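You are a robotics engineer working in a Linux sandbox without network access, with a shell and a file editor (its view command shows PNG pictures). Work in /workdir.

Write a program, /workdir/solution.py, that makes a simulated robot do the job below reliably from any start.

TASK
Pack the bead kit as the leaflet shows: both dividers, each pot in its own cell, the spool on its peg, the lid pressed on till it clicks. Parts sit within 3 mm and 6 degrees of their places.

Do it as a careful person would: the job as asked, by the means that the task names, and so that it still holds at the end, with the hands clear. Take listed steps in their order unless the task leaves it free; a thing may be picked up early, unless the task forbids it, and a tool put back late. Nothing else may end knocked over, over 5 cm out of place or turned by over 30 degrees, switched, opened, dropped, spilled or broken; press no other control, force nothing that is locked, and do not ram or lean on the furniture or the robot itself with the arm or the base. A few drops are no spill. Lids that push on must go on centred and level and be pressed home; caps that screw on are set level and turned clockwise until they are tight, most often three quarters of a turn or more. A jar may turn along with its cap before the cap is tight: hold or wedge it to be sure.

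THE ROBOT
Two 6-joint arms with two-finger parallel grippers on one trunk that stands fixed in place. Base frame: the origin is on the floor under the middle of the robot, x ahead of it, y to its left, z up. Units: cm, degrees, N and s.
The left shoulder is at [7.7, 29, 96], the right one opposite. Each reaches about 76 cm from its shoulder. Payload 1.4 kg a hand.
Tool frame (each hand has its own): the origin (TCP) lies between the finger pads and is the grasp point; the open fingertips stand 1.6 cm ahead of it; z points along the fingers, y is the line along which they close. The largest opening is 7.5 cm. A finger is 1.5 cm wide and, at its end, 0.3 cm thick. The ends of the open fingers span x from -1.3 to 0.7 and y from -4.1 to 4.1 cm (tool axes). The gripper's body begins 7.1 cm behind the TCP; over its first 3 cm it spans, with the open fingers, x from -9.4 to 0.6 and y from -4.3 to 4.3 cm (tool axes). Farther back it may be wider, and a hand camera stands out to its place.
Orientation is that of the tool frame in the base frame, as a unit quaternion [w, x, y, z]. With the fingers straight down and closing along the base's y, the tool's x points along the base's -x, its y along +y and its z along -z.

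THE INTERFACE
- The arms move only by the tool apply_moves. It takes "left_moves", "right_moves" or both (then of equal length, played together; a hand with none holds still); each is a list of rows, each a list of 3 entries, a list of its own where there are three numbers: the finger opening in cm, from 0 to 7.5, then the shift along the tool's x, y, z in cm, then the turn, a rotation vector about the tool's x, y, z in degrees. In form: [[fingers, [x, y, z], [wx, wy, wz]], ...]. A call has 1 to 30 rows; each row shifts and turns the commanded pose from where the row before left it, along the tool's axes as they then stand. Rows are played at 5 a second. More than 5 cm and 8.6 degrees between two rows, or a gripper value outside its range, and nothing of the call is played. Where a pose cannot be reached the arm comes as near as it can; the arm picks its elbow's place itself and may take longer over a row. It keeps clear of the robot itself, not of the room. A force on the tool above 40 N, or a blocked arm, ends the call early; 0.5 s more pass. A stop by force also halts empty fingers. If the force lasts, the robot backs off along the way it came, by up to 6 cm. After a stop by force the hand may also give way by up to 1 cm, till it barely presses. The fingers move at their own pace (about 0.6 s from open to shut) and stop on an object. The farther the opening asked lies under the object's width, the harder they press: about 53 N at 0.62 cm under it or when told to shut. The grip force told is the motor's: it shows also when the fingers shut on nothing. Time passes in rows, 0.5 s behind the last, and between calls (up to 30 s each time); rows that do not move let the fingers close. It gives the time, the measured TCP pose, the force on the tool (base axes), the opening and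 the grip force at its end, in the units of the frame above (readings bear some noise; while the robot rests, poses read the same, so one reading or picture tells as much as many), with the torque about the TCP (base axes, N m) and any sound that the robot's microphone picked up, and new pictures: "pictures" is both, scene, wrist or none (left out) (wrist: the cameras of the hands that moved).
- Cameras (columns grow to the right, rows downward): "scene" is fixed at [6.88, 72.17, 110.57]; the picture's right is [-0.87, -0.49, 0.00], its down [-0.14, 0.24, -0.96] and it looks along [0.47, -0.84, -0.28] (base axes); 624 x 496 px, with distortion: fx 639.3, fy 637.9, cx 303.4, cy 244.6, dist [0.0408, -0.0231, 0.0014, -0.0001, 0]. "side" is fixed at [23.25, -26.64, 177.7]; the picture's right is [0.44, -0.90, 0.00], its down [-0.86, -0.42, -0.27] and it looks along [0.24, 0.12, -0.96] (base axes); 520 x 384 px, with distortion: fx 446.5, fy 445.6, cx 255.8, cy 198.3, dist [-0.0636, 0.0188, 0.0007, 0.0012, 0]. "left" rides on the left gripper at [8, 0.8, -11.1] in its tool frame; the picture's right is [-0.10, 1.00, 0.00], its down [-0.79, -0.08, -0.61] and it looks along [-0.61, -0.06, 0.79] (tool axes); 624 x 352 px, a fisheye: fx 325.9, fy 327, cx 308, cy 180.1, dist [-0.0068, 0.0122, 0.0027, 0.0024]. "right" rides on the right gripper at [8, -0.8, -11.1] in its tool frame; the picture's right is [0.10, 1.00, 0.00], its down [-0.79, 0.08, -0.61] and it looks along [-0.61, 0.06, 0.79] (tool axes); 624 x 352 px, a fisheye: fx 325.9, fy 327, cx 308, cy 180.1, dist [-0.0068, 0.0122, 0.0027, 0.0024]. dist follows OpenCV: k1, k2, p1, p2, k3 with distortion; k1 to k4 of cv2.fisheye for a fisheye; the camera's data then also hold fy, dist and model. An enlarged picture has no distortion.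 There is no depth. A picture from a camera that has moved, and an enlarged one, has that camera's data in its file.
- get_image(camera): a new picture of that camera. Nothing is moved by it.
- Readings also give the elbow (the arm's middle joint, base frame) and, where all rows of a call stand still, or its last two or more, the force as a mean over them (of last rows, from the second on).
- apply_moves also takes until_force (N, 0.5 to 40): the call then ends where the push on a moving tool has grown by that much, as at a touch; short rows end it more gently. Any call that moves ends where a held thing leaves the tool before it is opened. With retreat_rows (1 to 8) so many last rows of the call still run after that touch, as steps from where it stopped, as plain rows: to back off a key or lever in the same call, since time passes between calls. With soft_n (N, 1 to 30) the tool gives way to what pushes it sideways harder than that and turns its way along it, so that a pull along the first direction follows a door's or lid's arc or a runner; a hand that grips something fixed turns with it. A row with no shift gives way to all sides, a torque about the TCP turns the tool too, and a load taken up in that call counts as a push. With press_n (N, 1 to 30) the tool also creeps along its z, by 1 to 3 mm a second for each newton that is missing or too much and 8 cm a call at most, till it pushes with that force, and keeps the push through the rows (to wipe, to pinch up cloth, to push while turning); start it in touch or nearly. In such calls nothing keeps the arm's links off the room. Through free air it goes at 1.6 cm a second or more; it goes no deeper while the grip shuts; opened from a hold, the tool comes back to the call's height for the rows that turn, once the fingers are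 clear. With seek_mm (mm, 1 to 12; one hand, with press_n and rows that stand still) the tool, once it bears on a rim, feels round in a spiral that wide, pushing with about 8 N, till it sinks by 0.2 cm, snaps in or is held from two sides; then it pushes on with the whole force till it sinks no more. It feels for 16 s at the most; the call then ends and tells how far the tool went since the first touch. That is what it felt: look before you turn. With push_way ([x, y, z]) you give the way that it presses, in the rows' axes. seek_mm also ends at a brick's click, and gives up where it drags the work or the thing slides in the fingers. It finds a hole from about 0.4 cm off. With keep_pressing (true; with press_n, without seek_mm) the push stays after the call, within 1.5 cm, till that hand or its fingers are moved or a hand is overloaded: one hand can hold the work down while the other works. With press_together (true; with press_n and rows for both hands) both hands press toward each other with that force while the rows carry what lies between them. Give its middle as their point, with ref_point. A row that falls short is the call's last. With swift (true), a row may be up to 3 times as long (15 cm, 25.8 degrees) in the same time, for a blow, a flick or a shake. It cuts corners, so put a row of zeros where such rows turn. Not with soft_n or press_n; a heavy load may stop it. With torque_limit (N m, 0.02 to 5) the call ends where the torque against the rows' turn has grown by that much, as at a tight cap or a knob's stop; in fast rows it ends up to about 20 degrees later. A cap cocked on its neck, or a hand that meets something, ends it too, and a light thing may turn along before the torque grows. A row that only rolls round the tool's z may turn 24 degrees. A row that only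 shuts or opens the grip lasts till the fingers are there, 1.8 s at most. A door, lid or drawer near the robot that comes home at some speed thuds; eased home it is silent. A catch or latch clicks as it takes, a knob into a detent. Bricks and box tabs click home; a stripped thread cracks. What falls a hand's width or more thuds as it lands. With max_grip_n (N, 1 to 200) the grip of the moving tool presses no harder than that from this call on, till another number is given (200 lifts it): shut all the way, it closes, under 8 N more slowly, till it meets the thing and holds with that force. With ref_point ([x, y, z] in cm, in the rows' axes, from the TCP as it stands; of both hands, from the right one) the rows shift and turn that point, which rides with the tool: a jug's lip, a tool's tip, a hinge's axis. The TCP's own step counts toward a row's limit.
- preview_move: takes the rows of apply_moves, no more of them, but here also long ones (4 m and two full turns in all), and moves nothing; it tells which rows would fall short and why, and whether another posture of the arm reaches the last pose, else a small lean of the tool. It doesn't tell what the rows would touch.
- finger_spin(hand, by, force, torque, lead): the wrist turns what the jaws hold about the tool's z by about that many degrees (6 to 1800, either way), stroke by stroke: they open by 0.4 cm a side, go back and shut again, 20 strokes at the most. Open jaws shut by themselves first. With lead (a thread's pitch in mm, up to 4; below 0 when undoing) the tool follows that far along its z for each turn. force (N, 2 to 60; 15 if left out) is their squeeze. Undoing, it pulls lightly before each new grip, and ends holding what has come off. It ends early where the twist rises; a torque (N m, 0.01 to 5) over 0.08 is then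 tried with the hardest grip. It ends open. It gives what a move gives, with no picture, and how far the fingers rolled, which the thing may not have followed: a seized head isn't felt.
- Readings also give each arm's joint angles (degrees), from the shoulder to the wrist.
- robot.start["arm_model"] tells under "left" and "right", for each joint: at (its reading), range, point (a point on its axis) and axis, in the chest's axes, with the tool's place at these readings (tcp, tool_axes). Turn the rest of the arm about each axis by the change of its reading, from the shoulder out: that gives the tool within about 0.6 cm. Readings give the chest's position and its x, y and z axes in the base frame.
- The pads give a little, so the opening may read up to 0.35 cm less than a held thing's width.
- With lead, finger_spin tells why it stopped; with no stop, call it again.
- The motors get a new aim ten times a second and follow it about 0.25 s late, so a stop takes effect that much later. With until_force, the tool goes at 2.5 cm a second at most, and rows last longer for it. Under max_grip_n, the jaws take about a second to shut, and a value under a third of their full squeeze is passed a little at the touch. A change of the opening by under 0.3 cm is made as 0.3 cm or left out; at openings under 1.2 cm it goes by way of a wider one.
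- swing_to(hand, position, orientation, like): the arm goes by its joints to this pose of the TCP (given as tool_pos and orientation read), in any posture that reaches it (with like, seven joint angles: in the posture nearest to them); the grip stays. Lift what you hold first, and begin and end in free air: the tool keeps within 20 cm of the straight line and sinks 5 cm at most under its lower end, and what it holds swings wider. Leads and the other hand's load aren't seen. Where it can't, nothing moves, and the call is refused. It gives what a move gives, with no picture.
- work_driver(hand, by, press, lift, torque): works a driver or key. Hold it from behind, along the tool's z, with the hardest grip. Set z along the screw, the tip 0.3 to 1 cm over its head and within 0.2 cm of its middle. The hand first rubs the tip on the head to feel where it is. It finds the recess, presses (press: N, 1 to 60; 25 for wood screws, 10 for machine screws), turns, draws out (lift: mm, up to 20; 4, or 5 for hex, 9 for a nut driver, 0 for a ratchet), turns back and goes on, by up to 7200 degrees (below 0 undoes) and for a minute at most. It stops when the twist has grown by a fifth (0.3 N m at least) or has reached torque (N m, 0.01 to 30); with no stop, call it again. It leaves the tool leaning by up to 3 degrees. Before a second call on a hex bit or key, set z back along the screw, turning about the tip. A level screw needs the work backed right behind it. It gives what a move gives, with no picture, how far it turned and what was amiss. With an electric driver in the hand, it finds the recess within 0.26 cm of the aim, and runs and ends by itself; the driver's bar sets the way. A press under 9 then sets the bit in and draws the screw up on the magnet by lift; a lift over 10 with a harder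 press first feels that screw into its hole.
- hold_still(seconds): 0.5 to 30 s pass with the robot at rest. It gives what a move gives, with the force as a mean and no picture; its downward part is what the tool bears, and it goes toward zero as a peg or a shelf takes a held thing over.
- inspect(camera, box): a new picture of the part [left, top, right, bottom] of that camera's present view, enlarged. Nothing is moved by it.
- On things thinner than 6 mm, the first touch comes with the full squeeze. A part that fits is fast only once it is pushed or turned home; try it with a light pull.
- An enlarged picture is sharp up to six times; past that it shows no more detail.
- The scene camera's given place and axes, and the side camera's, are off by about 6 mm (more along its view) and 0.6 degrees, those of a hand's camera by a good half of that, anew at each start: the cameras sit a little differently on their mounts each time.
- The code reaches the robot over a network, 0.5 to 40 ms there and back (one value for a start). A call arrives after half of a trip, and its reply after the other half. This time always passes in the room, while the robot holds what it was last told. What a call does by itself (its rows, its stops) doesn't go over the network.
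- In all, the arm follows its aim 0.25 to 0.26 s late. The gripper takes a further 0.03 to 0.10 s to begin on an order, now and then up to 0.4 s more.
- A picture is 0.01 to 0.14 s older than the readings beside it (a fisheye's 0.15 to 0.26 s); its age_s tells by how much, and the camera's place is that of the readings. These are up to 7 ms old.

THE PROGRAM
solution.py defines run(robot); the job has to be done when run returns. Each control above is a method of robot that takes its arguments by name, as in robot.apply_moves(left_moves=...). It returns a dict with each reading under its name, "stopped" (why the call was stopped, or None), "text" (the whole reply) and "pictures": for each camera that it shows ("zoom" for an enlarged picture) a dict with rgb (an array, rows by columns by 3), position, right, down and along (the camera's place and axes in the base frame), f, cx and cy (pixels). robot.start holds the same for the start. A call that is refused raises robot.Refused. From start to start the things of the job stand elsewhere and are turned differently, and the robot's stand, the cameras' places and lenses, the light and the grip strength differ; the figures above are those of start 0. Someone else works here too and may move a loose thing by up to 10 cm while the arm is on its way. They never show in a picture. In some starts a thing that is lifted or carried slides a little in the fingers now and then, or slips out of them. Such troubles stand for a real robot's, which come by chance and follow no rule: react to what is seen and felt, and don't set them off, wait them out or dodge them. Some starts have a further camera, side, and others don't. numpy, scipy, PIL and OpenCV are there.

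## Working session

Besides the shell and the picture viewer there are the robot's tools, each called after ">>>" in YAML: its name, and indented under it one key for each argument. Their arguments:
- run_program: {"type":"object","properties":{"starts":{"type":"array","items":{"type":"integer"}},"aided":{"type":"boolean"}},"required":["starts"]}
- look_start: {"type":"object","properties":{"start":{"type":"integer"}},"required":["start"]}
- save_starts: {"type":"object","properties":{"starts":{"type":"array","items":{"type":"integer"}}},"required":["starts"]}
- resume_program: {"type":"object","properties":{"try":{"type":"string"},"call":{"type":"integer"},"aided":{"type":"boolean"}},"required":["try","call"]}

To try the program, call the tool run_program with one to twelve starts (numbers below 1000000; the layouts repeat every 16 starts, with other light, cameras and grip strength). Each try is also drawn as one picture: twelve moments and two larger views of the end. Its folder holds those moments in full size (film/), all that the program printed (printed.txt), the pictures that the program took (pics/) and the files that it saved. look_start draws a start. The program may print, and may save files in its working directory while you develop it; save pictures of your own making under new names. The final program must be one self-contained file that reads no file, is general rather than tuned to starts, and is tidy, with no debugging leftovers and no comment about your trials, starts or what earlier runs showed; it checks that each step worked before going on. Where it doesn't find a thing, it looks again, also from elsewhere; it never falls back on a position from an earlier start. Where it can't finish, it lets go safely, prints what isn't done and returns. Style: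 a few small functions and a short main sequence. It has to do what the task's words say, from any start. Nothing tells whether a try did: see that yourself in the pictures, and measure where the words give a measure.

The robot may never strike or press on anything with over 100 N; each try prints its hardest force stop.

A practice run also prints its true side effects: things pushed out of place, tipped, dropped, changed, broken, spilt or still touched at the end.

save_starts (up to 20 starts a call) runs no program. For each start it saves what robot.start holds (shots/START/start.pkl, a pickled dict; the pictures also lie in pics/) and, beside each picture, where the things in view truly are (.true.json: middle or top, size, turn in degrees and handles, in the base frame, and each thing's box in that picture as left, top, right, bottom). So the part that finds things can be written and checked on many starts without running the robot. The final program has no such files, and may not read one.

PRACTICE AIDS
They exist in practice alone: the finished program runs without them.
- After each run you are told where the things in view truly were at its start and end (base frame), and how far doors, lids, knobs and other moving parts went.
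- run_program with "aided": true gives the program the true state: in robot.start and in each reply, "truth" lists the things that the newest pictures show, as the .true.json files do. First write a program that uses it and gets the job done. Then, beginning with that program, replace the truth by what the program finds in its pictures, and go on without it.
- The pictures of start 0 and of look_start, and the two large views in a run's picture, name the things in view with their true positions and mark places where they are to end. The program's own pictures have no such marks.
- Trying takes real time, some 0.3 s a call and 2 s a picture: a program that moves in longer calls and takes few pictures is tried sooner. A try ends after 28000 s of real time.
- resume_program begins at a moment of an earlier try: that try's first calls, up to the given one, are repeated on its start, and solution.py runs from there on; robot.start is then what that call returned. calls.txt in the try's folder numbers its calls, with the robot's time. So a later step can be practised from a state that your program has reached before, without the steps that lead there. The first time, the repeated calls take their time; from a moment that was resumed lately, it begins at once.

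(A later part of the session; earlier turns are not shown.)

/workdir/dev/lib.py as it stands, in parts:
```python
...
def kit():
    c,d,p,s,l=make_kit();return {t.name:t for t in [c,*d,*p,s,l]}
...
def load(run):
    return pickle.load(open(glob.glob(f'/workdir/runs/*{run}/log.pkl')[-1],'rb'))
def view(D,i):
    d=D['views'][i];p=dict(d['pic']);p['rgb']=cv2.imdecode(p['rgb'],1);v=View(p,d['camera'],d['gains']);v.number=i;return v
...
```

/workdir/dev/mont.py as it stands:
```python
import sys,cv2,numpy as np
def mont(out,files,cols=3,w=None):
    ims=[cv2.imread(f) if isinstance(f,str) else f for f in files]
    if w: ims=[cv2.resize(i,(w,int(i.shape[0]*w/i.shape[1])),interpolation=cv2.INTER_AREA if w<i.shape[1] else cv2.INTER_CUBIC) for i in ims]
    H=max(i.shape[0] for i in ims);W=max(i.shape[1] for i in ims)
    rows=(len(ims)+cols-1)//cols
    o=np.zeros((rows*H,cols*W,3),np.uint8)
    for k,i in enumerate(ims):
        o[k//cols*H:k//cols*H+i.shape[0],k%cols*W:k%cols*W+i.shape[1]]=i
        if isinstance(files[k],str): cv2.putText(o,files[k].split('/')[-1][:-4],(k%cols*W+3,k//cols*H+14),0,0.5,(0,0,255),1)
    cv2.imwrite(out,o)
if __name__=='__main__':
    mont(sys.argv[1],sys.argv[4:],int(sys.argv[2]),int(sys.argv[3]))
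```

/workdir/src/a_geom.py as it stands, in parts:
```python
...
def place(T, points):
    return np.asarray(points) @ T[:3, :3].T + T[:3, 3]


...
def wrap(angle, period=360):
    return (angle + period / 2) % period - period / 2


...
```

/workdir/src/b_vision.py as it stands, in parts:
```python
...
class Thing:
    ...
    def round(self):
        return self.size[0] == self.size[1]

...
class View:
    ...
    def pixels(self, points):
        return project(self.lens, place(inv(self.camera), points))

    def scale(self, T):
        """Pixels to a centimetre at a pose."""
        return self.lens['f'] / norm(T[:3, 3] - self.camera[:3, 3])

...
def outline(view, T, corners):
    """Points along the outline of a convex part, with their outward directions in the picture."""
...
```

View /workdir/dev/a.png

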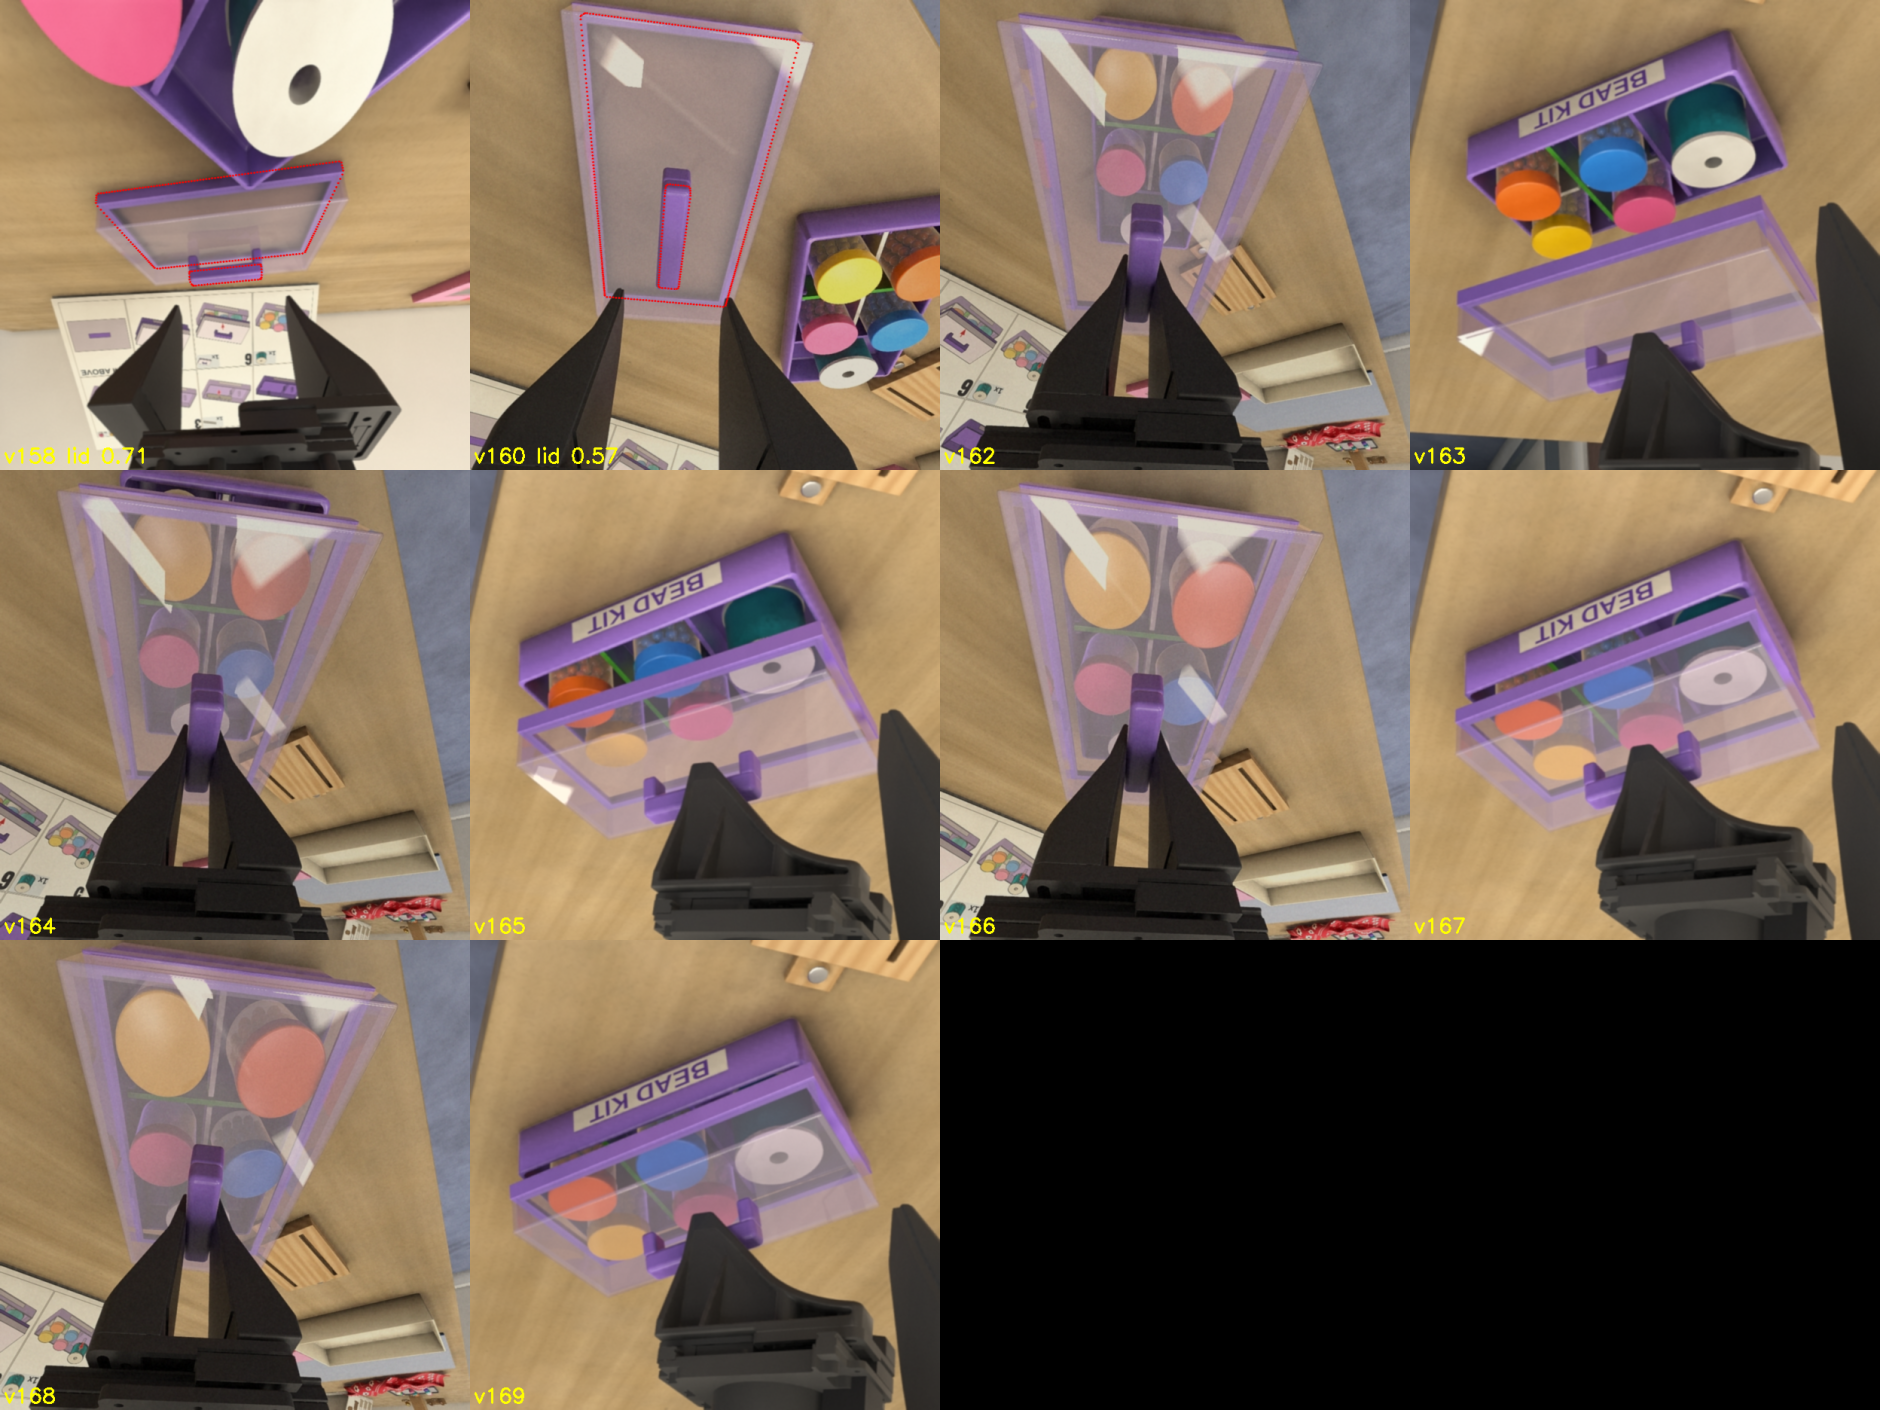

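```bash
cd /workdir/dev && cat > w0.py <<'E'
from lib import *
D=load('013_start19')
for i in (100,150,169):
    for k,t in D['views'][i]['truth'].items(): print(i,k,{a:b for a,b in t.items() if a not in('name','box')})
    print()
print(D['calls'][-2][2]['text'][:1500])
E
python3 w0.py | cut -c1-260 | tail -42; cat /workdir/runs/013_start19/printed.txt | head -30 | cut -c1-300; ls /workdir/start0 /workdir/start0/pics
```

```text
100 case {'centre': [42.1, 4.0, 75.5], 'size': [16.6, 9.4, 3.0], 'yaw': -133.0, 'tilt': 0, 'foot_top_z': [74.0, 77.0]}
100 long divider {'centre': [40.0, 1.8, 75.6], 'size': [9.9, 0.3, 2.4], 'yaw': 47.0, 'tilt': 2, 'foot_top_z': [74.4, 76.8]}
100 short divider {'centre': [40.1, 1.8, 75.6], 'size': [8.7, 0.3, 2.4], 'yaw': -43.0, 'tilt': 1, 'foot_top_z': [74.4, 76.8]}
100 pink pot {'centre': [43.7, 2.2, 76.5], 'size': [3.8, 3.8, 4.2], 'yaw': 175.0, 'tilt': 0, 'foot_top_z': [74.4, 78.6]}
100 yellow pot {'centre': [42.0, -25.3, 76.1], 'size': [3.8, 3.8, 4.2], 'yaw': 5.0, 'tilt': 0, 'foot_top_z': [74.0, 78.2]}
100 blue pot {'centre': [53.7, -23.6, 76.1], 'size': [3.8, 3.8, 4.2], 'yaw': 95.0, 'tilt': 0, 'foot_top_z': [74.0, 78.2]}
100 orange pot {'centre': [44.3, -39.0, 76.1], 'size': [3.8, 3.8, 4.2], 'yaw': -68.0, 'tilt': 0, 'foot_top_z': [74.0, 78.2]}
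100 spool {'centre': [35.7, -34.4, 76.0], 'size': [4.6, 4.6, 4.0], 'yaw': -3.0, 'tilt': 0, 'foot_top_z': [74.0, 78.0]}
100 lid {'centre': [63.0, 11.2, 76.7], 'size': [17.2, 10.0, 5.4], 'yaw': 96.0, 'tilt': 0, 'foot_top_z': [74.0, 79.4]}

150 case {'centre': [42.2, 4.0, 75.5], 'size': [16.6, 9.4, 3.0], 'yaw': -134.0, 'tilt': 0, 'foot_top_z': [74.0, 77.0]}
150 long divider {'centre': [40.1, 1.8, 75.6], 'size': [9.9, 0.3, 2.4], 'yaw': 46.0, 'tilt': 0, 'foot_top_z': [74.4, 76.8]}
150 short divider {'centre': [40.1, 1.9, 75.6], 'size': [8.7, 0.3, 2.4], 'yaw': -44.0, 'tilt': 0, 'foot_top_z': [74.4, 76.8]}
150 pink pot {'centre': [43.7, 2.2, 76.5], 'size': [3.8, 3.8, 4.2], 'yaw': 174.0, 'tilt': 0, 'foot_top_z': [74.4, 78.6]}
150 yellow pot {'centre': [39.8, -1.7, 76.5], 'size': [3.8, 3.8, 4.2], 'yaw': 37.0, 'tilt': 0, 'foot_top_z': [74.4, 78.6]}
150 blue pot {'centre': [40.5, 5.8, 76.5], 'size': [3.8, 3.8, 4.2], 'yaw': 168.0, 'tilt': 0, 'foot_top_z': [74.4, 78.6]}
150 orange pot {'centre': [36.6, 1.9, 76.5], 'size': [3.8, 3.8, 4.2], 'yaw': 37.0, 'tilt': 0, 'foot_top_z': [74.4, 78.6]}
150 spool {'centre': [45.7, 7.6, 76.4], 'size': [4.6, 4.6, 4.0], 'yaw': 65.0, 'tilt': 0, 'foot_top_z': [74.4, 78.4]}
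150 lid {'centre': [63.0, 11.2, 76.7], 'size': [17.2, 10.0, 5.4], 'yaw': 96.0, 'tilt': 0, 'foot_top_z': [74.0, 79.4]}

169 case {'centre': [42.2, 4.1, 75.5], 'size': [16.6, 9.4, 3.0], 'yaw': -134.0, 'tilt': 0, 'foot_top_z': [74.0, 77.0]}
169 long divider {'centre': [40.1, 1.9, 75.6], 'size': [9.9, 0.3, 2.4], 'yaw': 46.0, 'tilt': 0, 'foot_top_z': [74.4, 76.8]}
169 short divider {'centre': [40.1, 2.0, 75.6], 'size': [8.7, 0.3, 2.4], 'yaw': -44.0, 'tilt': 0, 'foot_top_z': [74.4, 76.8]}
169 pink pot {'centre': [43.7, 2.3, 76.5], 'size': [3.8, 3.8, 4.2], 'yaw': 174.0, 'tilt': 0, 'foot_top_z': [74.4, 78.6]}
169 yellow pot {'centre': [39.8, -1.6, 76.5], 'size': [3.8, 3.8, 4.2], 'yaw': 36.0, 'tilt': 0, 'foot_top_z': [74.4, 78.6]}
169 blue pot {'centre': [40.5, 5.9, 76.7], 'size': [3.8, 3.8, 4.2], 'yaw': 166.0, 'tilt': 8, 'foot_top_z': [74.2, 79.1]}
169 orange pot {'centre': [36.7, 2.1, 76.6], 'size': [3.8, 3.8, 4.2], 'yaw': 34.0, 'tilt': 5, 'foot_top_z': [74.3, 78.9]}
169 spool {'centre': [45.7, 7.7, 76.4], 'size': [4.6, 4.6, 4.0], 'yaw': 65.0, 'tilt': 0, 'foot_top_z': [74.4, 78.4]}
169 lid {'centre': [42.4, 4.2, 80.1], 'size': [17.2, 10.0, 5.4], 'yaw': 46.0, 'tilt': 5, 'foot_top_z': [77.0, 83.3]}

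1.08 times; it has an f, cx and cy of its own
e 1005, in call
    r = getattr(s.r, name)(**k)
           ~~~~~~~~~~~~^^
Refused: row 1 steps farther than a row can; nothing moved

/workdir/start0:
pics

/workdir/start0/pics:
000_left.json
000_left.png
000_right.json
000_right.png
000_scene.json
000_scene.png
000_side.json
000_side.png
```

View /workdir/start0/pics/000_scene.png

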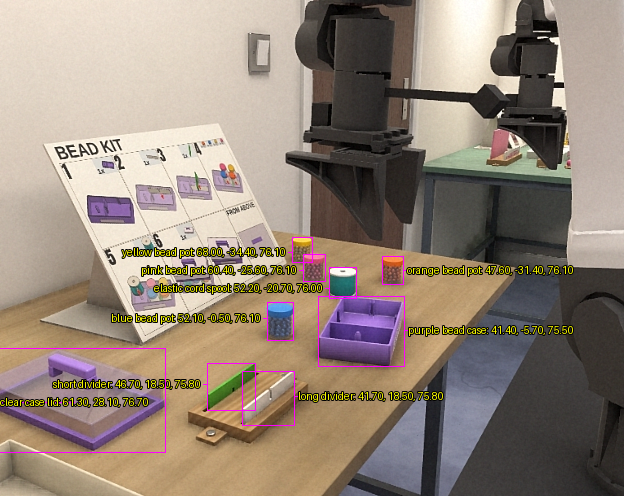

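```bash
cd /workdir && grep -H '!!' runs/*/out.txt | cut -c1-230 | head -40; grep -l "left the tool" runs/*/*.txt; cd dev; cat > w1.py <<'E'
from lib import *
ims=[]
for s in range(16):
    for f in ('side','left','right','scene'):
        g=glob.glob(f'/workdir/shots/{s}/pics/*{f}.png')
        if f=='scene': 
            im=cv2.imread(g[0]);ims.append(cv2.resize(im[60:380,0:400],None,fx=1.2,fy=1.2,interpolation=cv2.INTER_CUBIC))
mont('/workdir/dev/a.png',ims,4,480)
E
python3 w1.py
```

```text
runs/010_start0/out.txt:   3 c1 v-1 !! None ["left joints allow a turn about the tool's z of: [120.0, -120.0]"]
runs/010_start0/out.txt:   6 c2 v-1 !! None ["right joints allow a turn about the tool's z of: [120.0, -120.0]"]
runs/010_start0/out.txt:  10 c3 v-1 !! None ["left joints allow a turn about the tool's z of: [120.0, -120.0]"]
runs/010_start0/out.txt:  13 c5 v0 !! None ["left joints allow a turn about the tool's z of: [120.0, -120.0]"]
runs/010_start0/out.txt:  17 c7 v1 !! None ["right joints allow a turn about the tool's z of: [120.0, -120.0]"]
runs/010_start0/out.txt:  20 c9 v2 !! None ["right joints allow a turn about the tool's z of: [120.0, -120.0]"]
runs/010_start0/out.txt:  24 c11 v3 !! None ["left joints allow a turn about the tool's z of: [120.0, -120.0]"]
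runs/010_start0/out.txt:  26 c13 v4 !! None ["left joints allow a turn about the tool's z of: [120.0, -120.0]"]
runs/010_start0/out.txt:  30 c15 v5 !! None ["left joints allow a turn about the tool's z of: [120.0, -120.0]"]
runs/010_start0/out.txt:  33 c16 v5 !! None ["right joints allow a turn about the tool's z of: [120.0, -120.0]"]
runs/010_start0/out.txt:  36 c18 v6 !! None ["right joints allow a turn about the tool's z of: [120.0, -120.0]"]
runs/010_start0/out.txt:  40 c20 v7 !! None ["right joints allow a turn about the tool's z of: [120.0, -120.0]"]
runs/010_start0/out.txt:  43 c21 v7 !! None ["left joints allow a turn about the tool's z of: [120.0, -120.0]"]
runs/010_start0/out.txt:  47 c24 v9 !! None ["left joints allow a turn about the tool's z of: [180.0, -60.0]"]
runs/010_start0/out.txt:  48 c25 v9 !! None ["left joints allow a turn about the tool's z of: [180.0, -60.0]"]
runs/010_start0/out.txt:  50 c28 v11 !! None ["left joints allow a turn about the tool's z of: [180.0, -60.0]"]
runs/010_start0/out.txt:  56 c29 v11 !! None ["left joints allow a turn about the tool's z of: [50.0, -190.0]"]
runs/010_start0/out.txt:  58 c30 v11 !! None ["left joints allow a turn about the tool's z of: [50.0, -190.0]"]
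runs/010_start0/out.txt:  60 c33 v13 !! None ["left joints allow a turn about the tool's z of: [50.0, -190.0]"]
runs/010_start0/out.txt:  65 c34 v13 !! None ["left joints allow a turn about the tool's z of: [120.0, -120.0]"]
runs/010_start0/out.txt:  68 c35 v13 !! None ["right joints allow a turn about the tool's z of: [120.0, -120.0]"]
runs/010_start0/out.txt:  73 c38 v15 !! None ["right joints allow a turn about the tool's z of: [170.0, -70.0]"]
runs/010_start0/out.txt:  80 c41 v17 !! None ["right joints allow a turn about the tool's z of: [40.0, -190.0]"]
runs/010_start0/out.txt:  82 c42 v17 !! None ["right joints allow a turn about the tool's z of: [40.0, -190.0]"]
runs/010_start0/out.txt:  83 c45 v19 !! None ["right joints allow a turn about the tool's z of: [40.0, -190.0]"]
runs/010_start0/out.txt:  89 c46 v19 !! None ["right joints allow a turn about the tool's z of: [120.0, -130.0]"]
runs/010_start0/out.txt:  92 c47 v19 !! None ["left joints allow a turn about the tool's z of: [120.0, -120.0]"]
runs/010_start0/out.txt:  96 c49 v20 !! None ["left joints allow a turn about the tool's z of: [120.0, -120.0]"]
runs/010_start0/out.txt:  99 c51 v21 !! None ["right joints allow a turn about the tool's z of: [110.0, -120.0]"]
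runs/010_start0/out.txt: 102 c53 v22 !! None ["right joints allow a turn about the tool's z of: [120.0, -130.0]"]
runs/010_start0/out.txt: 108 c55 v23 !! None ["left joints allow a turn about the tool's z of: [120.0, -120.0]"]
runs/010_start0/out.txt: 112 c57 v24 !! None ["left joints allow a turn about the tool's z of: [10.0, -50.0]"]
runs/010_start0/out.txt: 113 c58 v24 !! None ["left joints allow a turn about the tool's z of: [30.0, -50.0]"]
runs/010_start0/out.txt: 115 c60 v25 !! None ["left joints allow a turn about the tool's z of: [10.0, -50.0]"]
runs/010_start0/out.txt: 121 c61 v25 !! None ["left joints allow a turn about the tool's z of: [120.0, -120.0]"]
runs/010_start0/out.txt: 124 c62 v25 !! None ["right joints allow a turn about the tool's z of: [110.0, -120.0]"]
runs/010_start0/out.txt: 128 c64 v26 !! None ["right joints allow a turn about the tool's z of: [170.0, -60.0]"]
runs/010_start0/out.txt: 129 c65 v26 !! None ["right joints allow a turn about the tool's z of: [170.0, -60.0]"]
runs/010_start0/out.txt: 134 c67 v27 !! None ["right joints allow a turn about the tool's z of: [120.0, -130.0]"]
runs/010_start0/out.txt: 138 c68 v27 !! None ["left joints allow a turn about the tool's z of: [120.0, -120.0]"]
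runs/011_start0/out.txt
runs/011_start0/printed.txt
```

View /workdir/dev/a.png

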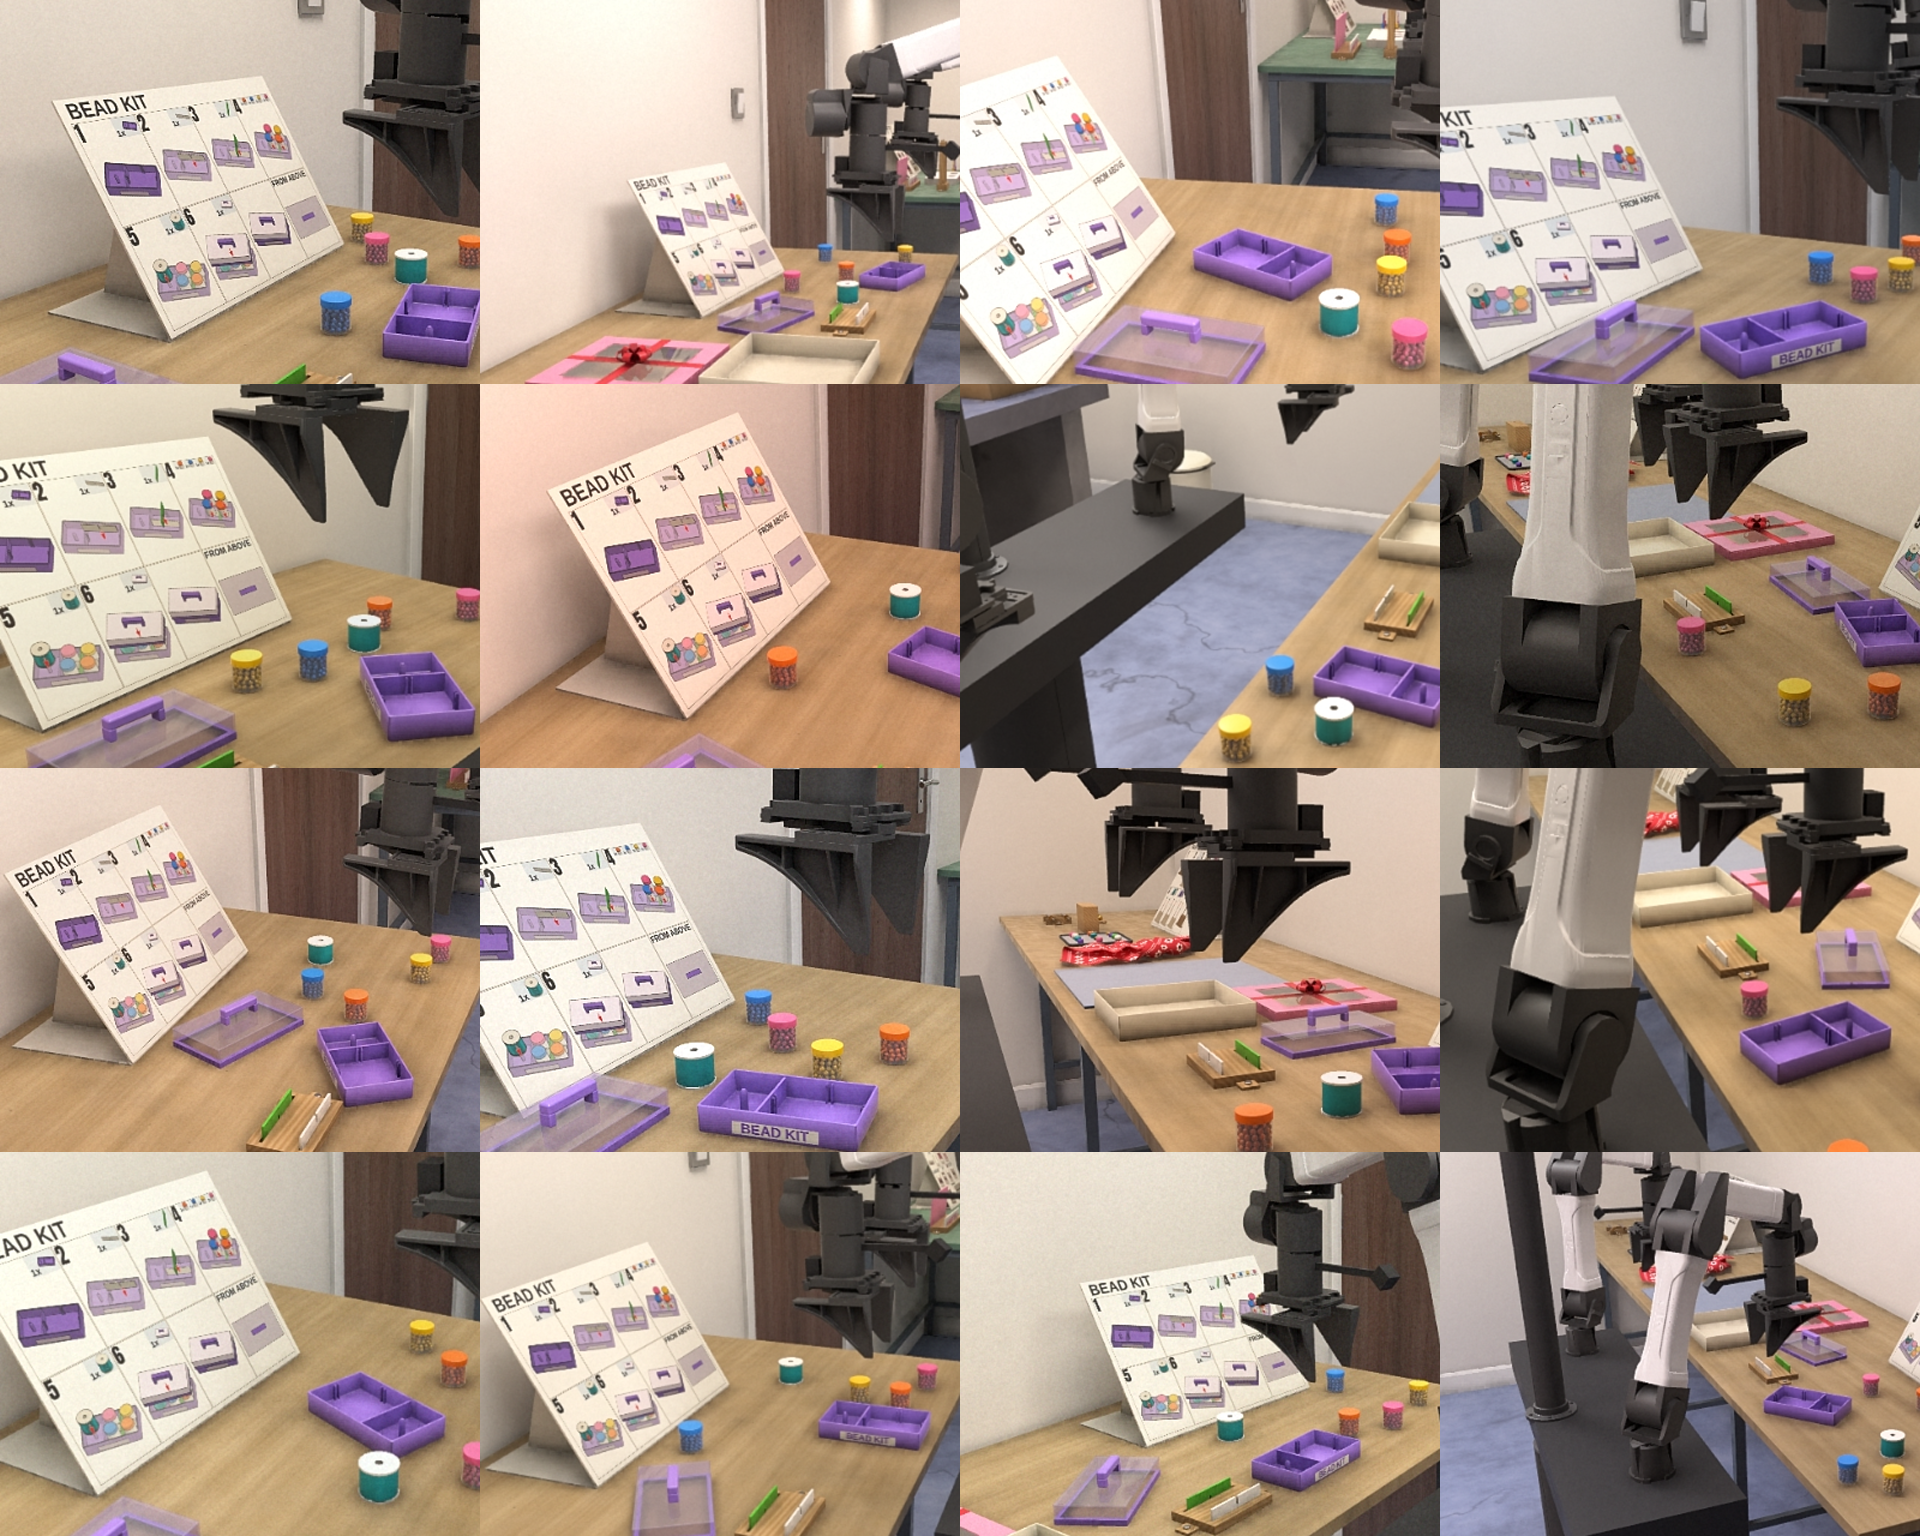

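```bash
cd /workdir && grep -H '!!' runs/*/out.txt | grep -v "None" | cut -c1-260 | head -20; grep -B12 -A3 "left the tool" runs/011_start0/out.txt | cut -c1-200 | head -40; grep -H '!!' runs/01[1-3]*/out.txt | grep "None" | cut -c1-200 | head
```

```text
runs/010_start13/out.txt: 158 c78 v32 !! stopped in row 16 (left hand): the force on the tool passed its limit at 40 N (the readings are from after the stop); the commanded pose is now the measured one ["left joints allow a turn about the tool's z of: [0.0, -6
runs/010_start5/out.txt:  74 c38 v15 !! stopped in row 14 (right hand): the force on the tool passed its limit at 40 N (the readings are from after the stop); the commanded pose is now the measured one ["right joints allow a turn about the tool's z of: [10.0, 
runs/011_start0/out.txt: 116 c59 v25 !! stopped in row 6 (right hand): the held thing left the tool; the commanded pose is now the measured one ['stopped in row 6 (right hand): the held thing left the tool; the commanded pose is now the measured one']
  97 c50 v23 pink pot [ 61.50  39.10  73.98   0.00   0.00   0.00] 0.52
  97 c50 v23 yellow pot [ 67.10 -36.70  73.98   0.00   0.00   0.00] 0.74
  97 c50 v23 blue pot [52.30 -2.10 73.98  0.00  0.00  0.00] 0.50
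  97 c50 v23 orange pot [ 46.70 -32.70  73.98   0.00   0.00   0.00] 0.64
  97 c50 v23 short divider [ 47.45  16.45  74.58   0.00   0.00  87.00] 0.50
  97 c50 v23 long divider [ 42.50  17.10  74.58   0.00   0.00  87.00] 0.48
  97 c50 v23 front 30.50
  97 c50 v23 plan case 2.72 ('right', array([ 38.50,  -2.00,  73.98,   0.00,   0.00, -90.00]), array([  -2.15,    1.50,    3.05,  127.28, -127.28,    0.00]))
 106 c53 v24 sight case [ 41.34  -6.54  73.99  -0.16  -0.06 -76.70] moved [-0.18  0.16  0.01] score 0.58 support 0.97
 110 c54 v24 grasp miss [-0.22  0.12 -0.14 -0.07 -0.40  0.16]
 111 c55 v24 gripped 0.24 [-0.20  0.17 -0.15  0.01 -0.45  0.10]
 114 c58 v25 hold case [-0.01  0.02  0.09  0.54 -0.04  0.13] support 0.84 width 0.24
 116 c59 v25 !! stopped in row 6 (right hand): the held thing left the tool; the commanded pose is now the measured one ['stopped in row 6 (right hand): the held thing left the tool; the commanded pos
 116 c59 v25 Traceback (most recent call last):
  File "solution.py", line 1005, in run
    _run(_Spy(robot))
--
    ~~~~~~~~~~~^^^^^^^^^^^^^^^^^
  File "solution.py", line 499, in travel
    self.move(over)
    ~~~~~~~~~^^^^^^
  File "solution.py", line 382, in move
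    self.play(aims + aims[-1:])
    ~~~~~~~~~^^^^^^^^^^^^^^^^^^
  File "solution.py", line 996, in _played
    _play(self, aims, **k)
    ~~~~~^^^^^^^^^^^^^^^^^
  File "solution.py", line 364, in play
    raise Trouble(self.reply['stopped'])
<run_path>.Trouble: stopped in row 6 (right hand): the held thing left the tool; the commanded pose is now the measured one

 116 c59 v25 end
```

```bash
cd /workdir/dev && python3 crop.py 013_start19 34:long 36:long 55:short 44:long 132:spool 131:spool 103:yellow 102:yellow 112:blue g1.3 w620
```

```text
(no output)
```

View /workdir/dev/a.png

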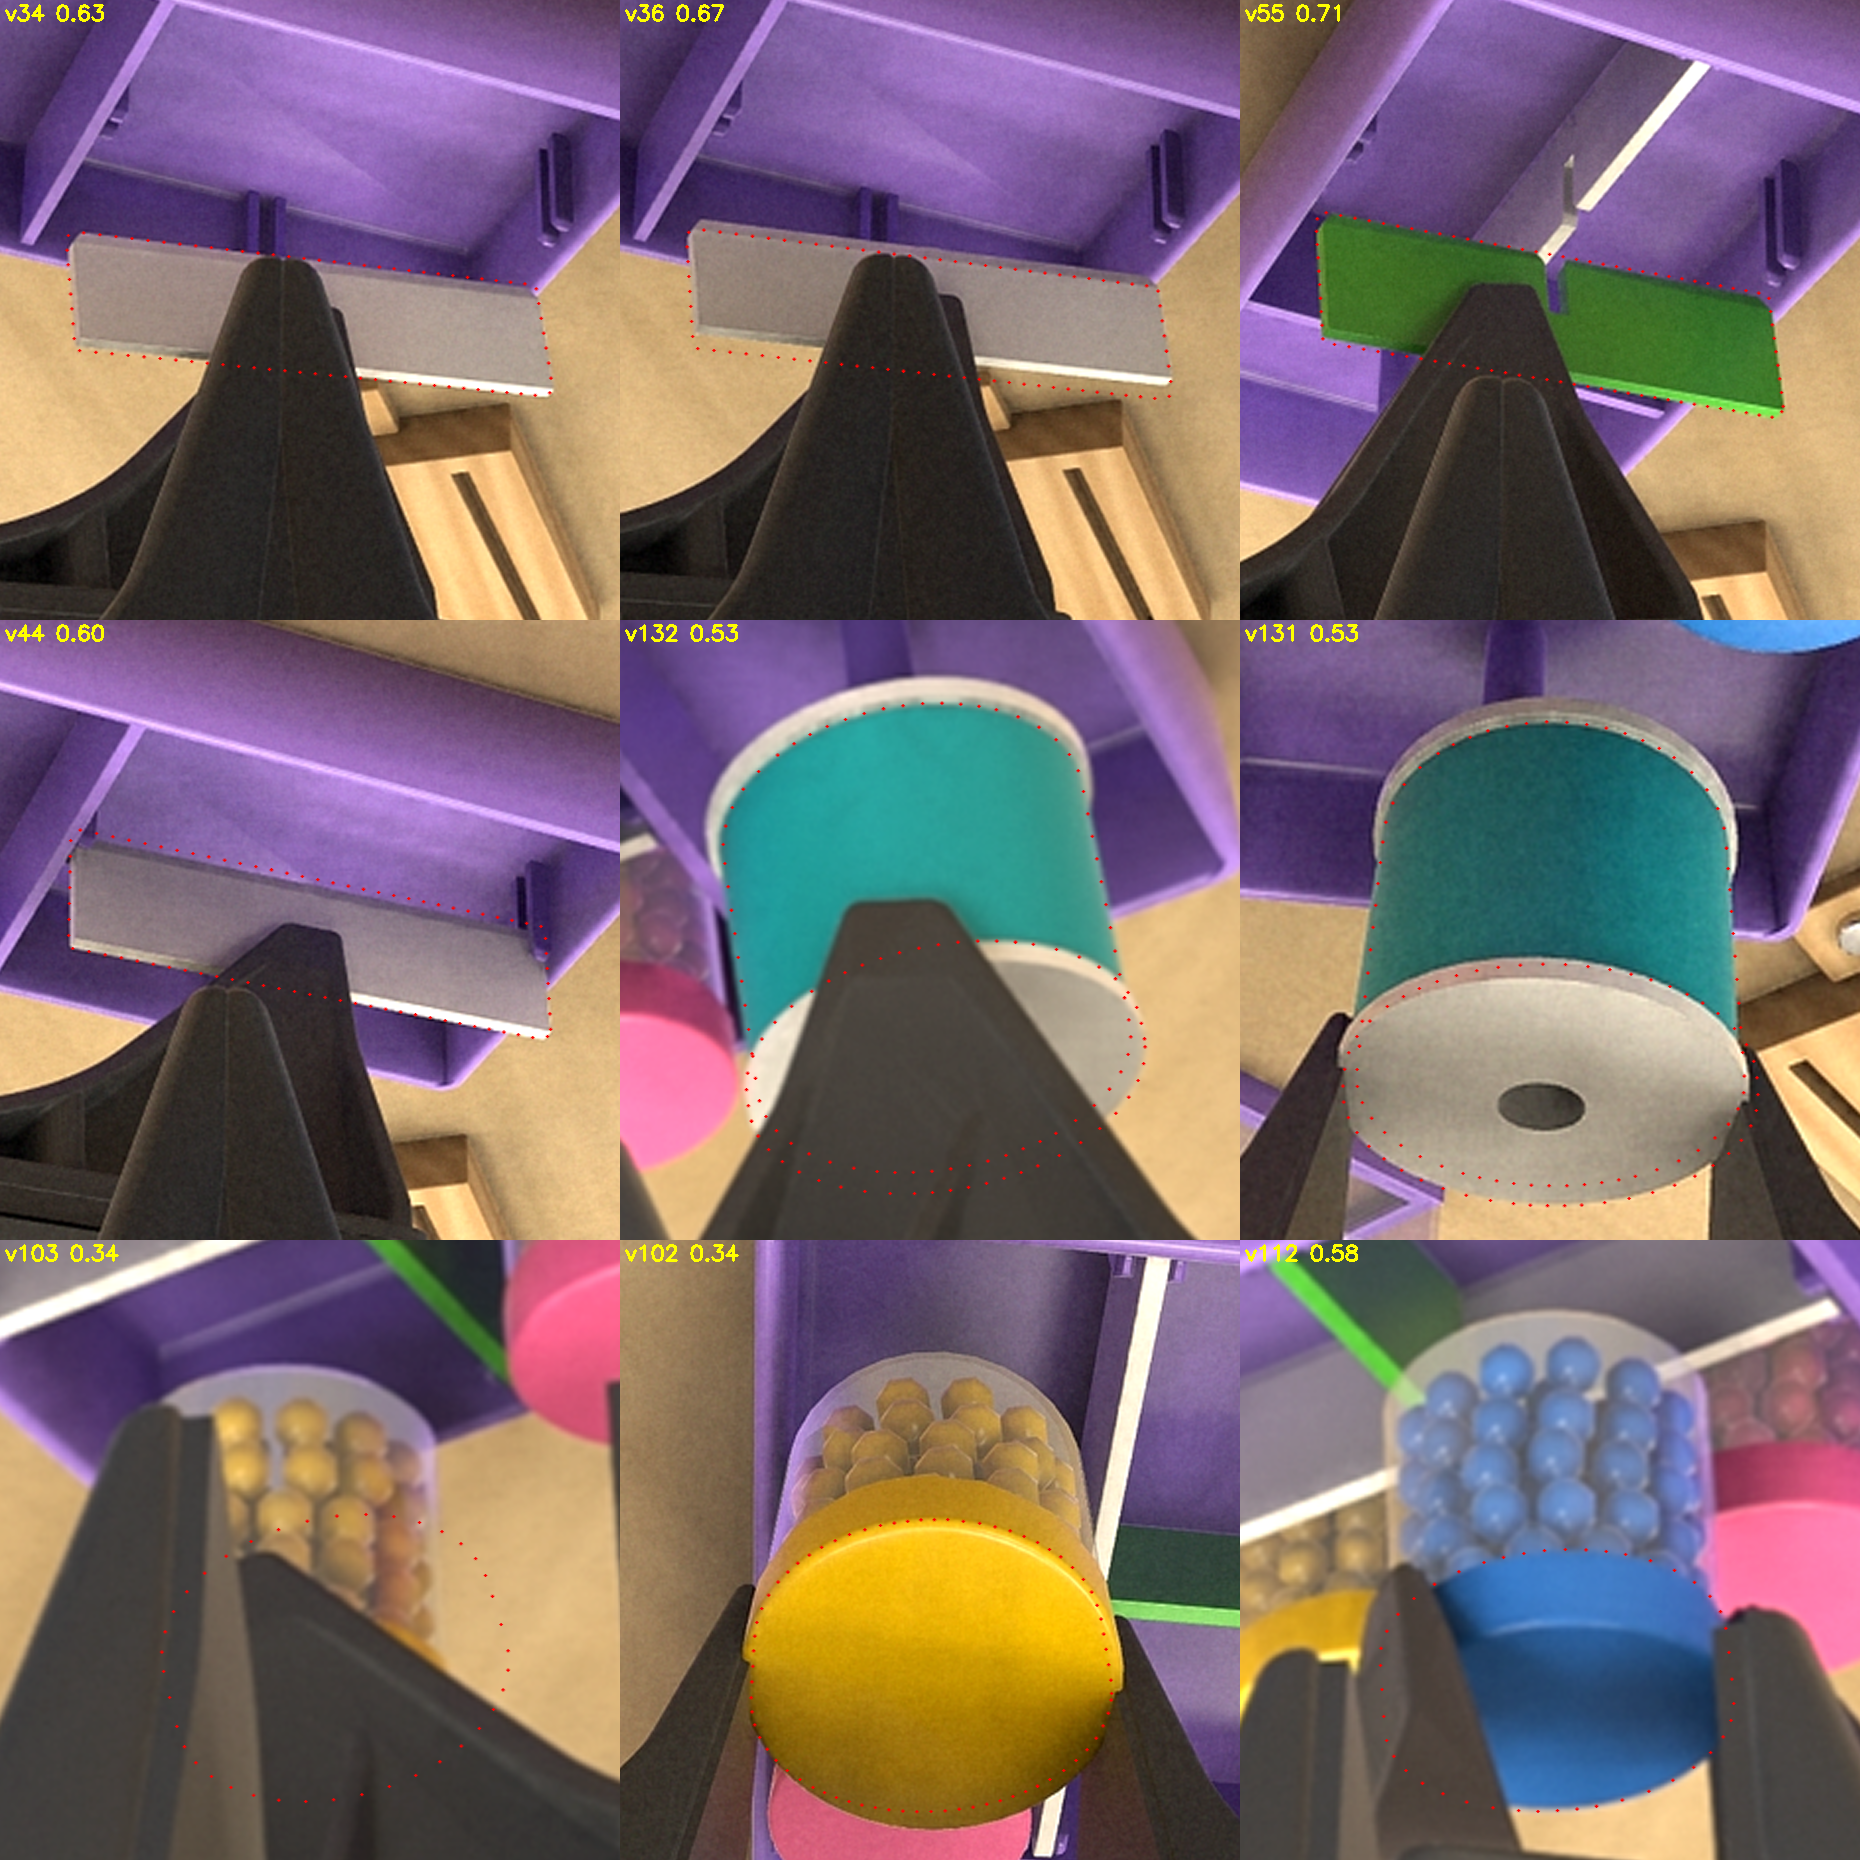

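```bash
cd /workdir/dev && cat > w2.py <<'E'
# colour statistics just inside / outside the fitted outlines
from lib import *
K=kit();S={}
for run in sorted(os.listdir('/workdir/runs')):
    if run[:3] not in('010','011','012','013') : continue
    try: D=load(run)
    except Exception as e: continue
    for f in D['fits']:
        if f['support']<0.55 or f['name'] in('case','lid'): continue
        v=view(D,f['view']);v.camera=f.get('camera',v.camera);t=K[f['name']];H=cv2.cvtColor(v.rgb,cv2.COLOR_RGB2HSV);k=v.scale(f['T'])
        for j,(c,corners) in enumerate(t.shapes):
            P,N=outline(v,f['T'],corners);px=v.pixels(place(f['T'],P));low=P[:,2]<corners[:,2].min()+0.01
            for nm,d in(('in',-0.13*k-1),('out',0.15*k+1)):
                x=cv2.remap(H,np.float32(px+N*d)[None],None,cv2.INTER_NEAREST)[0];ok=(x[:,2]>0)&~((x[:,2]<85)&(x[:,2]*x[:,1]<30))
                for part,m in(('low',low),('rest',~low)): S.setdefault((f['name'],j,part,nm),[]).append(x[ok&m])
pickle.dump(S,open('S.pkl','wb'))
for k in sorted(S):
    x=np.vstack(S[k]);h=x[:,0]
    if 'pink' in k[0]: h=wrap(h)
    if len(x): print(k,len(x),'h',np.percentile(h,[5,25,50,75,95]).round().astype(int),'s',np.percentile(x[:,1],[5,25,50,75,95]),'v',np.percentile(x[:,2],[5,25,50,95]).round().astype(int))
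E
python3 w2.py
```

```text
('blue pot', 0, 'low', 'in') 1586 h [ 210  212  213  216  222] s [ 0.40  0.53  0.61  0.67  0.72] v [  87  113  138  190]
('blue pot', 0, 'low', 'out') 1400 h [  23   35  222  234  296] s [ 0.07  0.19  0.30  0.39  0.44] v [  88  105  124  177]
('blue pot', 0, 'rest', 'in') 1982 h [ 208  209  210  212  217] s [ 0.50  0.65  0.67  0.70  0.77] v [  73  142  184  237]
('blue pot', 0, 'rest', 'out') 1726 h [  33   34   35   36  269] s [ 0.36  0.40  0.42  0.43  0.46] v [ 103  130  152  208]
('long divider', 0, 'low', 'in') 5718 h [  17   36   43  281  347] s [ 0.07  0.11  0.13  0.16  0.26] v [  94  136  197  267]
('long divider', 0, 'low', 'out') 5283 h [  31  263  269  271  279] s [ 0.27  0.40  0.42  0.46  0.58] v [  81  104  140  194]
('long divider', 0, 'rest', 'in') 8601 h [  19   36   40   48  271] s [ 0.07  0.11  0.14  0.18  0.41] v [ 103  150  193  266]
('long divider', 0, 'rest', 'out') 6656 h [  31   34  266  270  273] s [ 0.35  0.41  0.43  0.47  0.54] v [  82  119  151  195]
('orange pot', 0, 'low', 'in') 2113 h [ 11  18  20  22  23] s [ 0.61  0.78  0.83  0.88  0.92] v [  96  144  172  226]
('orange pot', 0, 'low', 'out') 1945 h [ 11  19  23  32  39] s [ 0.31  0.41  0.47  0.55  0.65] v [  89  112  138  187]
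('orange pot', 0, 'rest', 'in') 2763 h [ 17  20  21  23  25] s [ 0.63  0.75  0.81  0.86  0.94] v [  77  112  212  283]
('orange pot', 0, 'rest', 'out') 2306 h [ 20  33  35  36  42] s [ 0.18  0.40  0.42  0.43  0.50] v [  73  130  154  227]
('pink pot', 0, 'low', 'in') 2113 h [-22 -16 -14  -9  -3] s [ 0.49  0.55  0.58  0.60  0.62] v [ 111  147  162  237]
('pink pot', 0, 'low', 'out') 1943 h [-88 -33   2  20  35] s [ 0.27  0.35  0.39  0.43  0.51] v [  91  118  138  184]
('pink pot', 0, 'rest', 'in') 2857 h [-17 -16 -16 -14 -11] s [ 0.46  0.55  0.58  0.61  0.66] v [  71   95  212  262]
('pink pot', 0, 'rest', 'out') 2192 h [-94 -40  34  35  37] s [ 0.25  0.41  0.42  0.44  0.55] v [  75  112  140  186]
('short divider', 0, 'low', 'in') 5498 h [  75  102  105  107  147] s [ 0.29  0.51  0.61  0.69  0.74] v [  71  101  145  212]
('short divider', 0, 'low', 'out') 5895 h [  35   44  268  270  283] s [ 0.14  0.35  0.44  0.47  0.53] v [  70  101  129  195]
('short divider', 0, 'rest', 'in') 8492 h [  93  103  105  106  111] s [ 0.38  0.59  0.65  0.70  0.74] v [  65  107  161  217]
('short divider', 0, 'rest', 'out') 7318 h [  31   35  262  268  277] s [ 0.15  0.41  0.44  0.48  0.60] v [  68  106  138  196]
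('spool', 0, 'low', 'in') 1564 h [ 30  35  38  41  44] s [ 0.13  0.15  0.16  0.19  0.22] v [ 137  165  193  257]
('spool', 0, 'low', 'out') 1474 h [  34   38  170  176  183] s [ 0.19  0.42  0.55  0.70  0.76] v [  77   94  111  168]
('spool', 0, 'rest', 'in') 1599 h [ 35  38  40  43  59] s [ 0.08  0.14  0.16  0.17  0.19] v [ 110  176  204  267]
('spool', 0, 'rest', 'out') 1521 h [ 32  35  36  36  38] s [ 0.38  0.41  0.42  0.43  0.45] v [ 105  146  163  192]
('spool', 1, 'low', 'in') 1321 h [ 164  171  174  180  183] s [ 0.47  0.56  0.65  0.70  0.77] v [  57   78   91  119]
('spool', 1, 'low', 'out') 1400 h [  20   33   36   38  317] s [ 0.10  0.15  0.22  0.27  0.35] v [  93  116  135  178]
('spool', 1, 'rest', 'in') 2595 h [  35   38   42  164  181] s [ 0.12  0.15  0.17  0.41  0.62] v [  86  115  179  265]
('spool', 1, 'rest', 'out') 2475 h [  33   36   37   43  269] s [ 0.13  0.16  0.24  0.41  0.50] v [  78  127  167  265]
('yellow pot', 0, 'low', 'in') 1244 h [ 39  42  43  44  51] s [ 0.60  0.81  0.85  0.92  0.96] v [ 142  179  207  258]
('yellow pot', 0, 'low', 'out') 1211 h [ 33  34  36  37  40] s [ 0.37  0.43  0.50  0.57  0.80] v [ 100  127  153  205]
('yellow pot', 0, 'rest', 'in') 1681 h [ 43  44  45  48  56] s [ 0.66  0.79  0.84  0.87  0.95] v [ 163  212  234  278]
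('yellow pot', 0, 'rest', 'out') 1625 h [ 33  34  35  36  39] s [ 0.37  0.41  0.42  0.44  0.47] v [  97  133  150  189]
```

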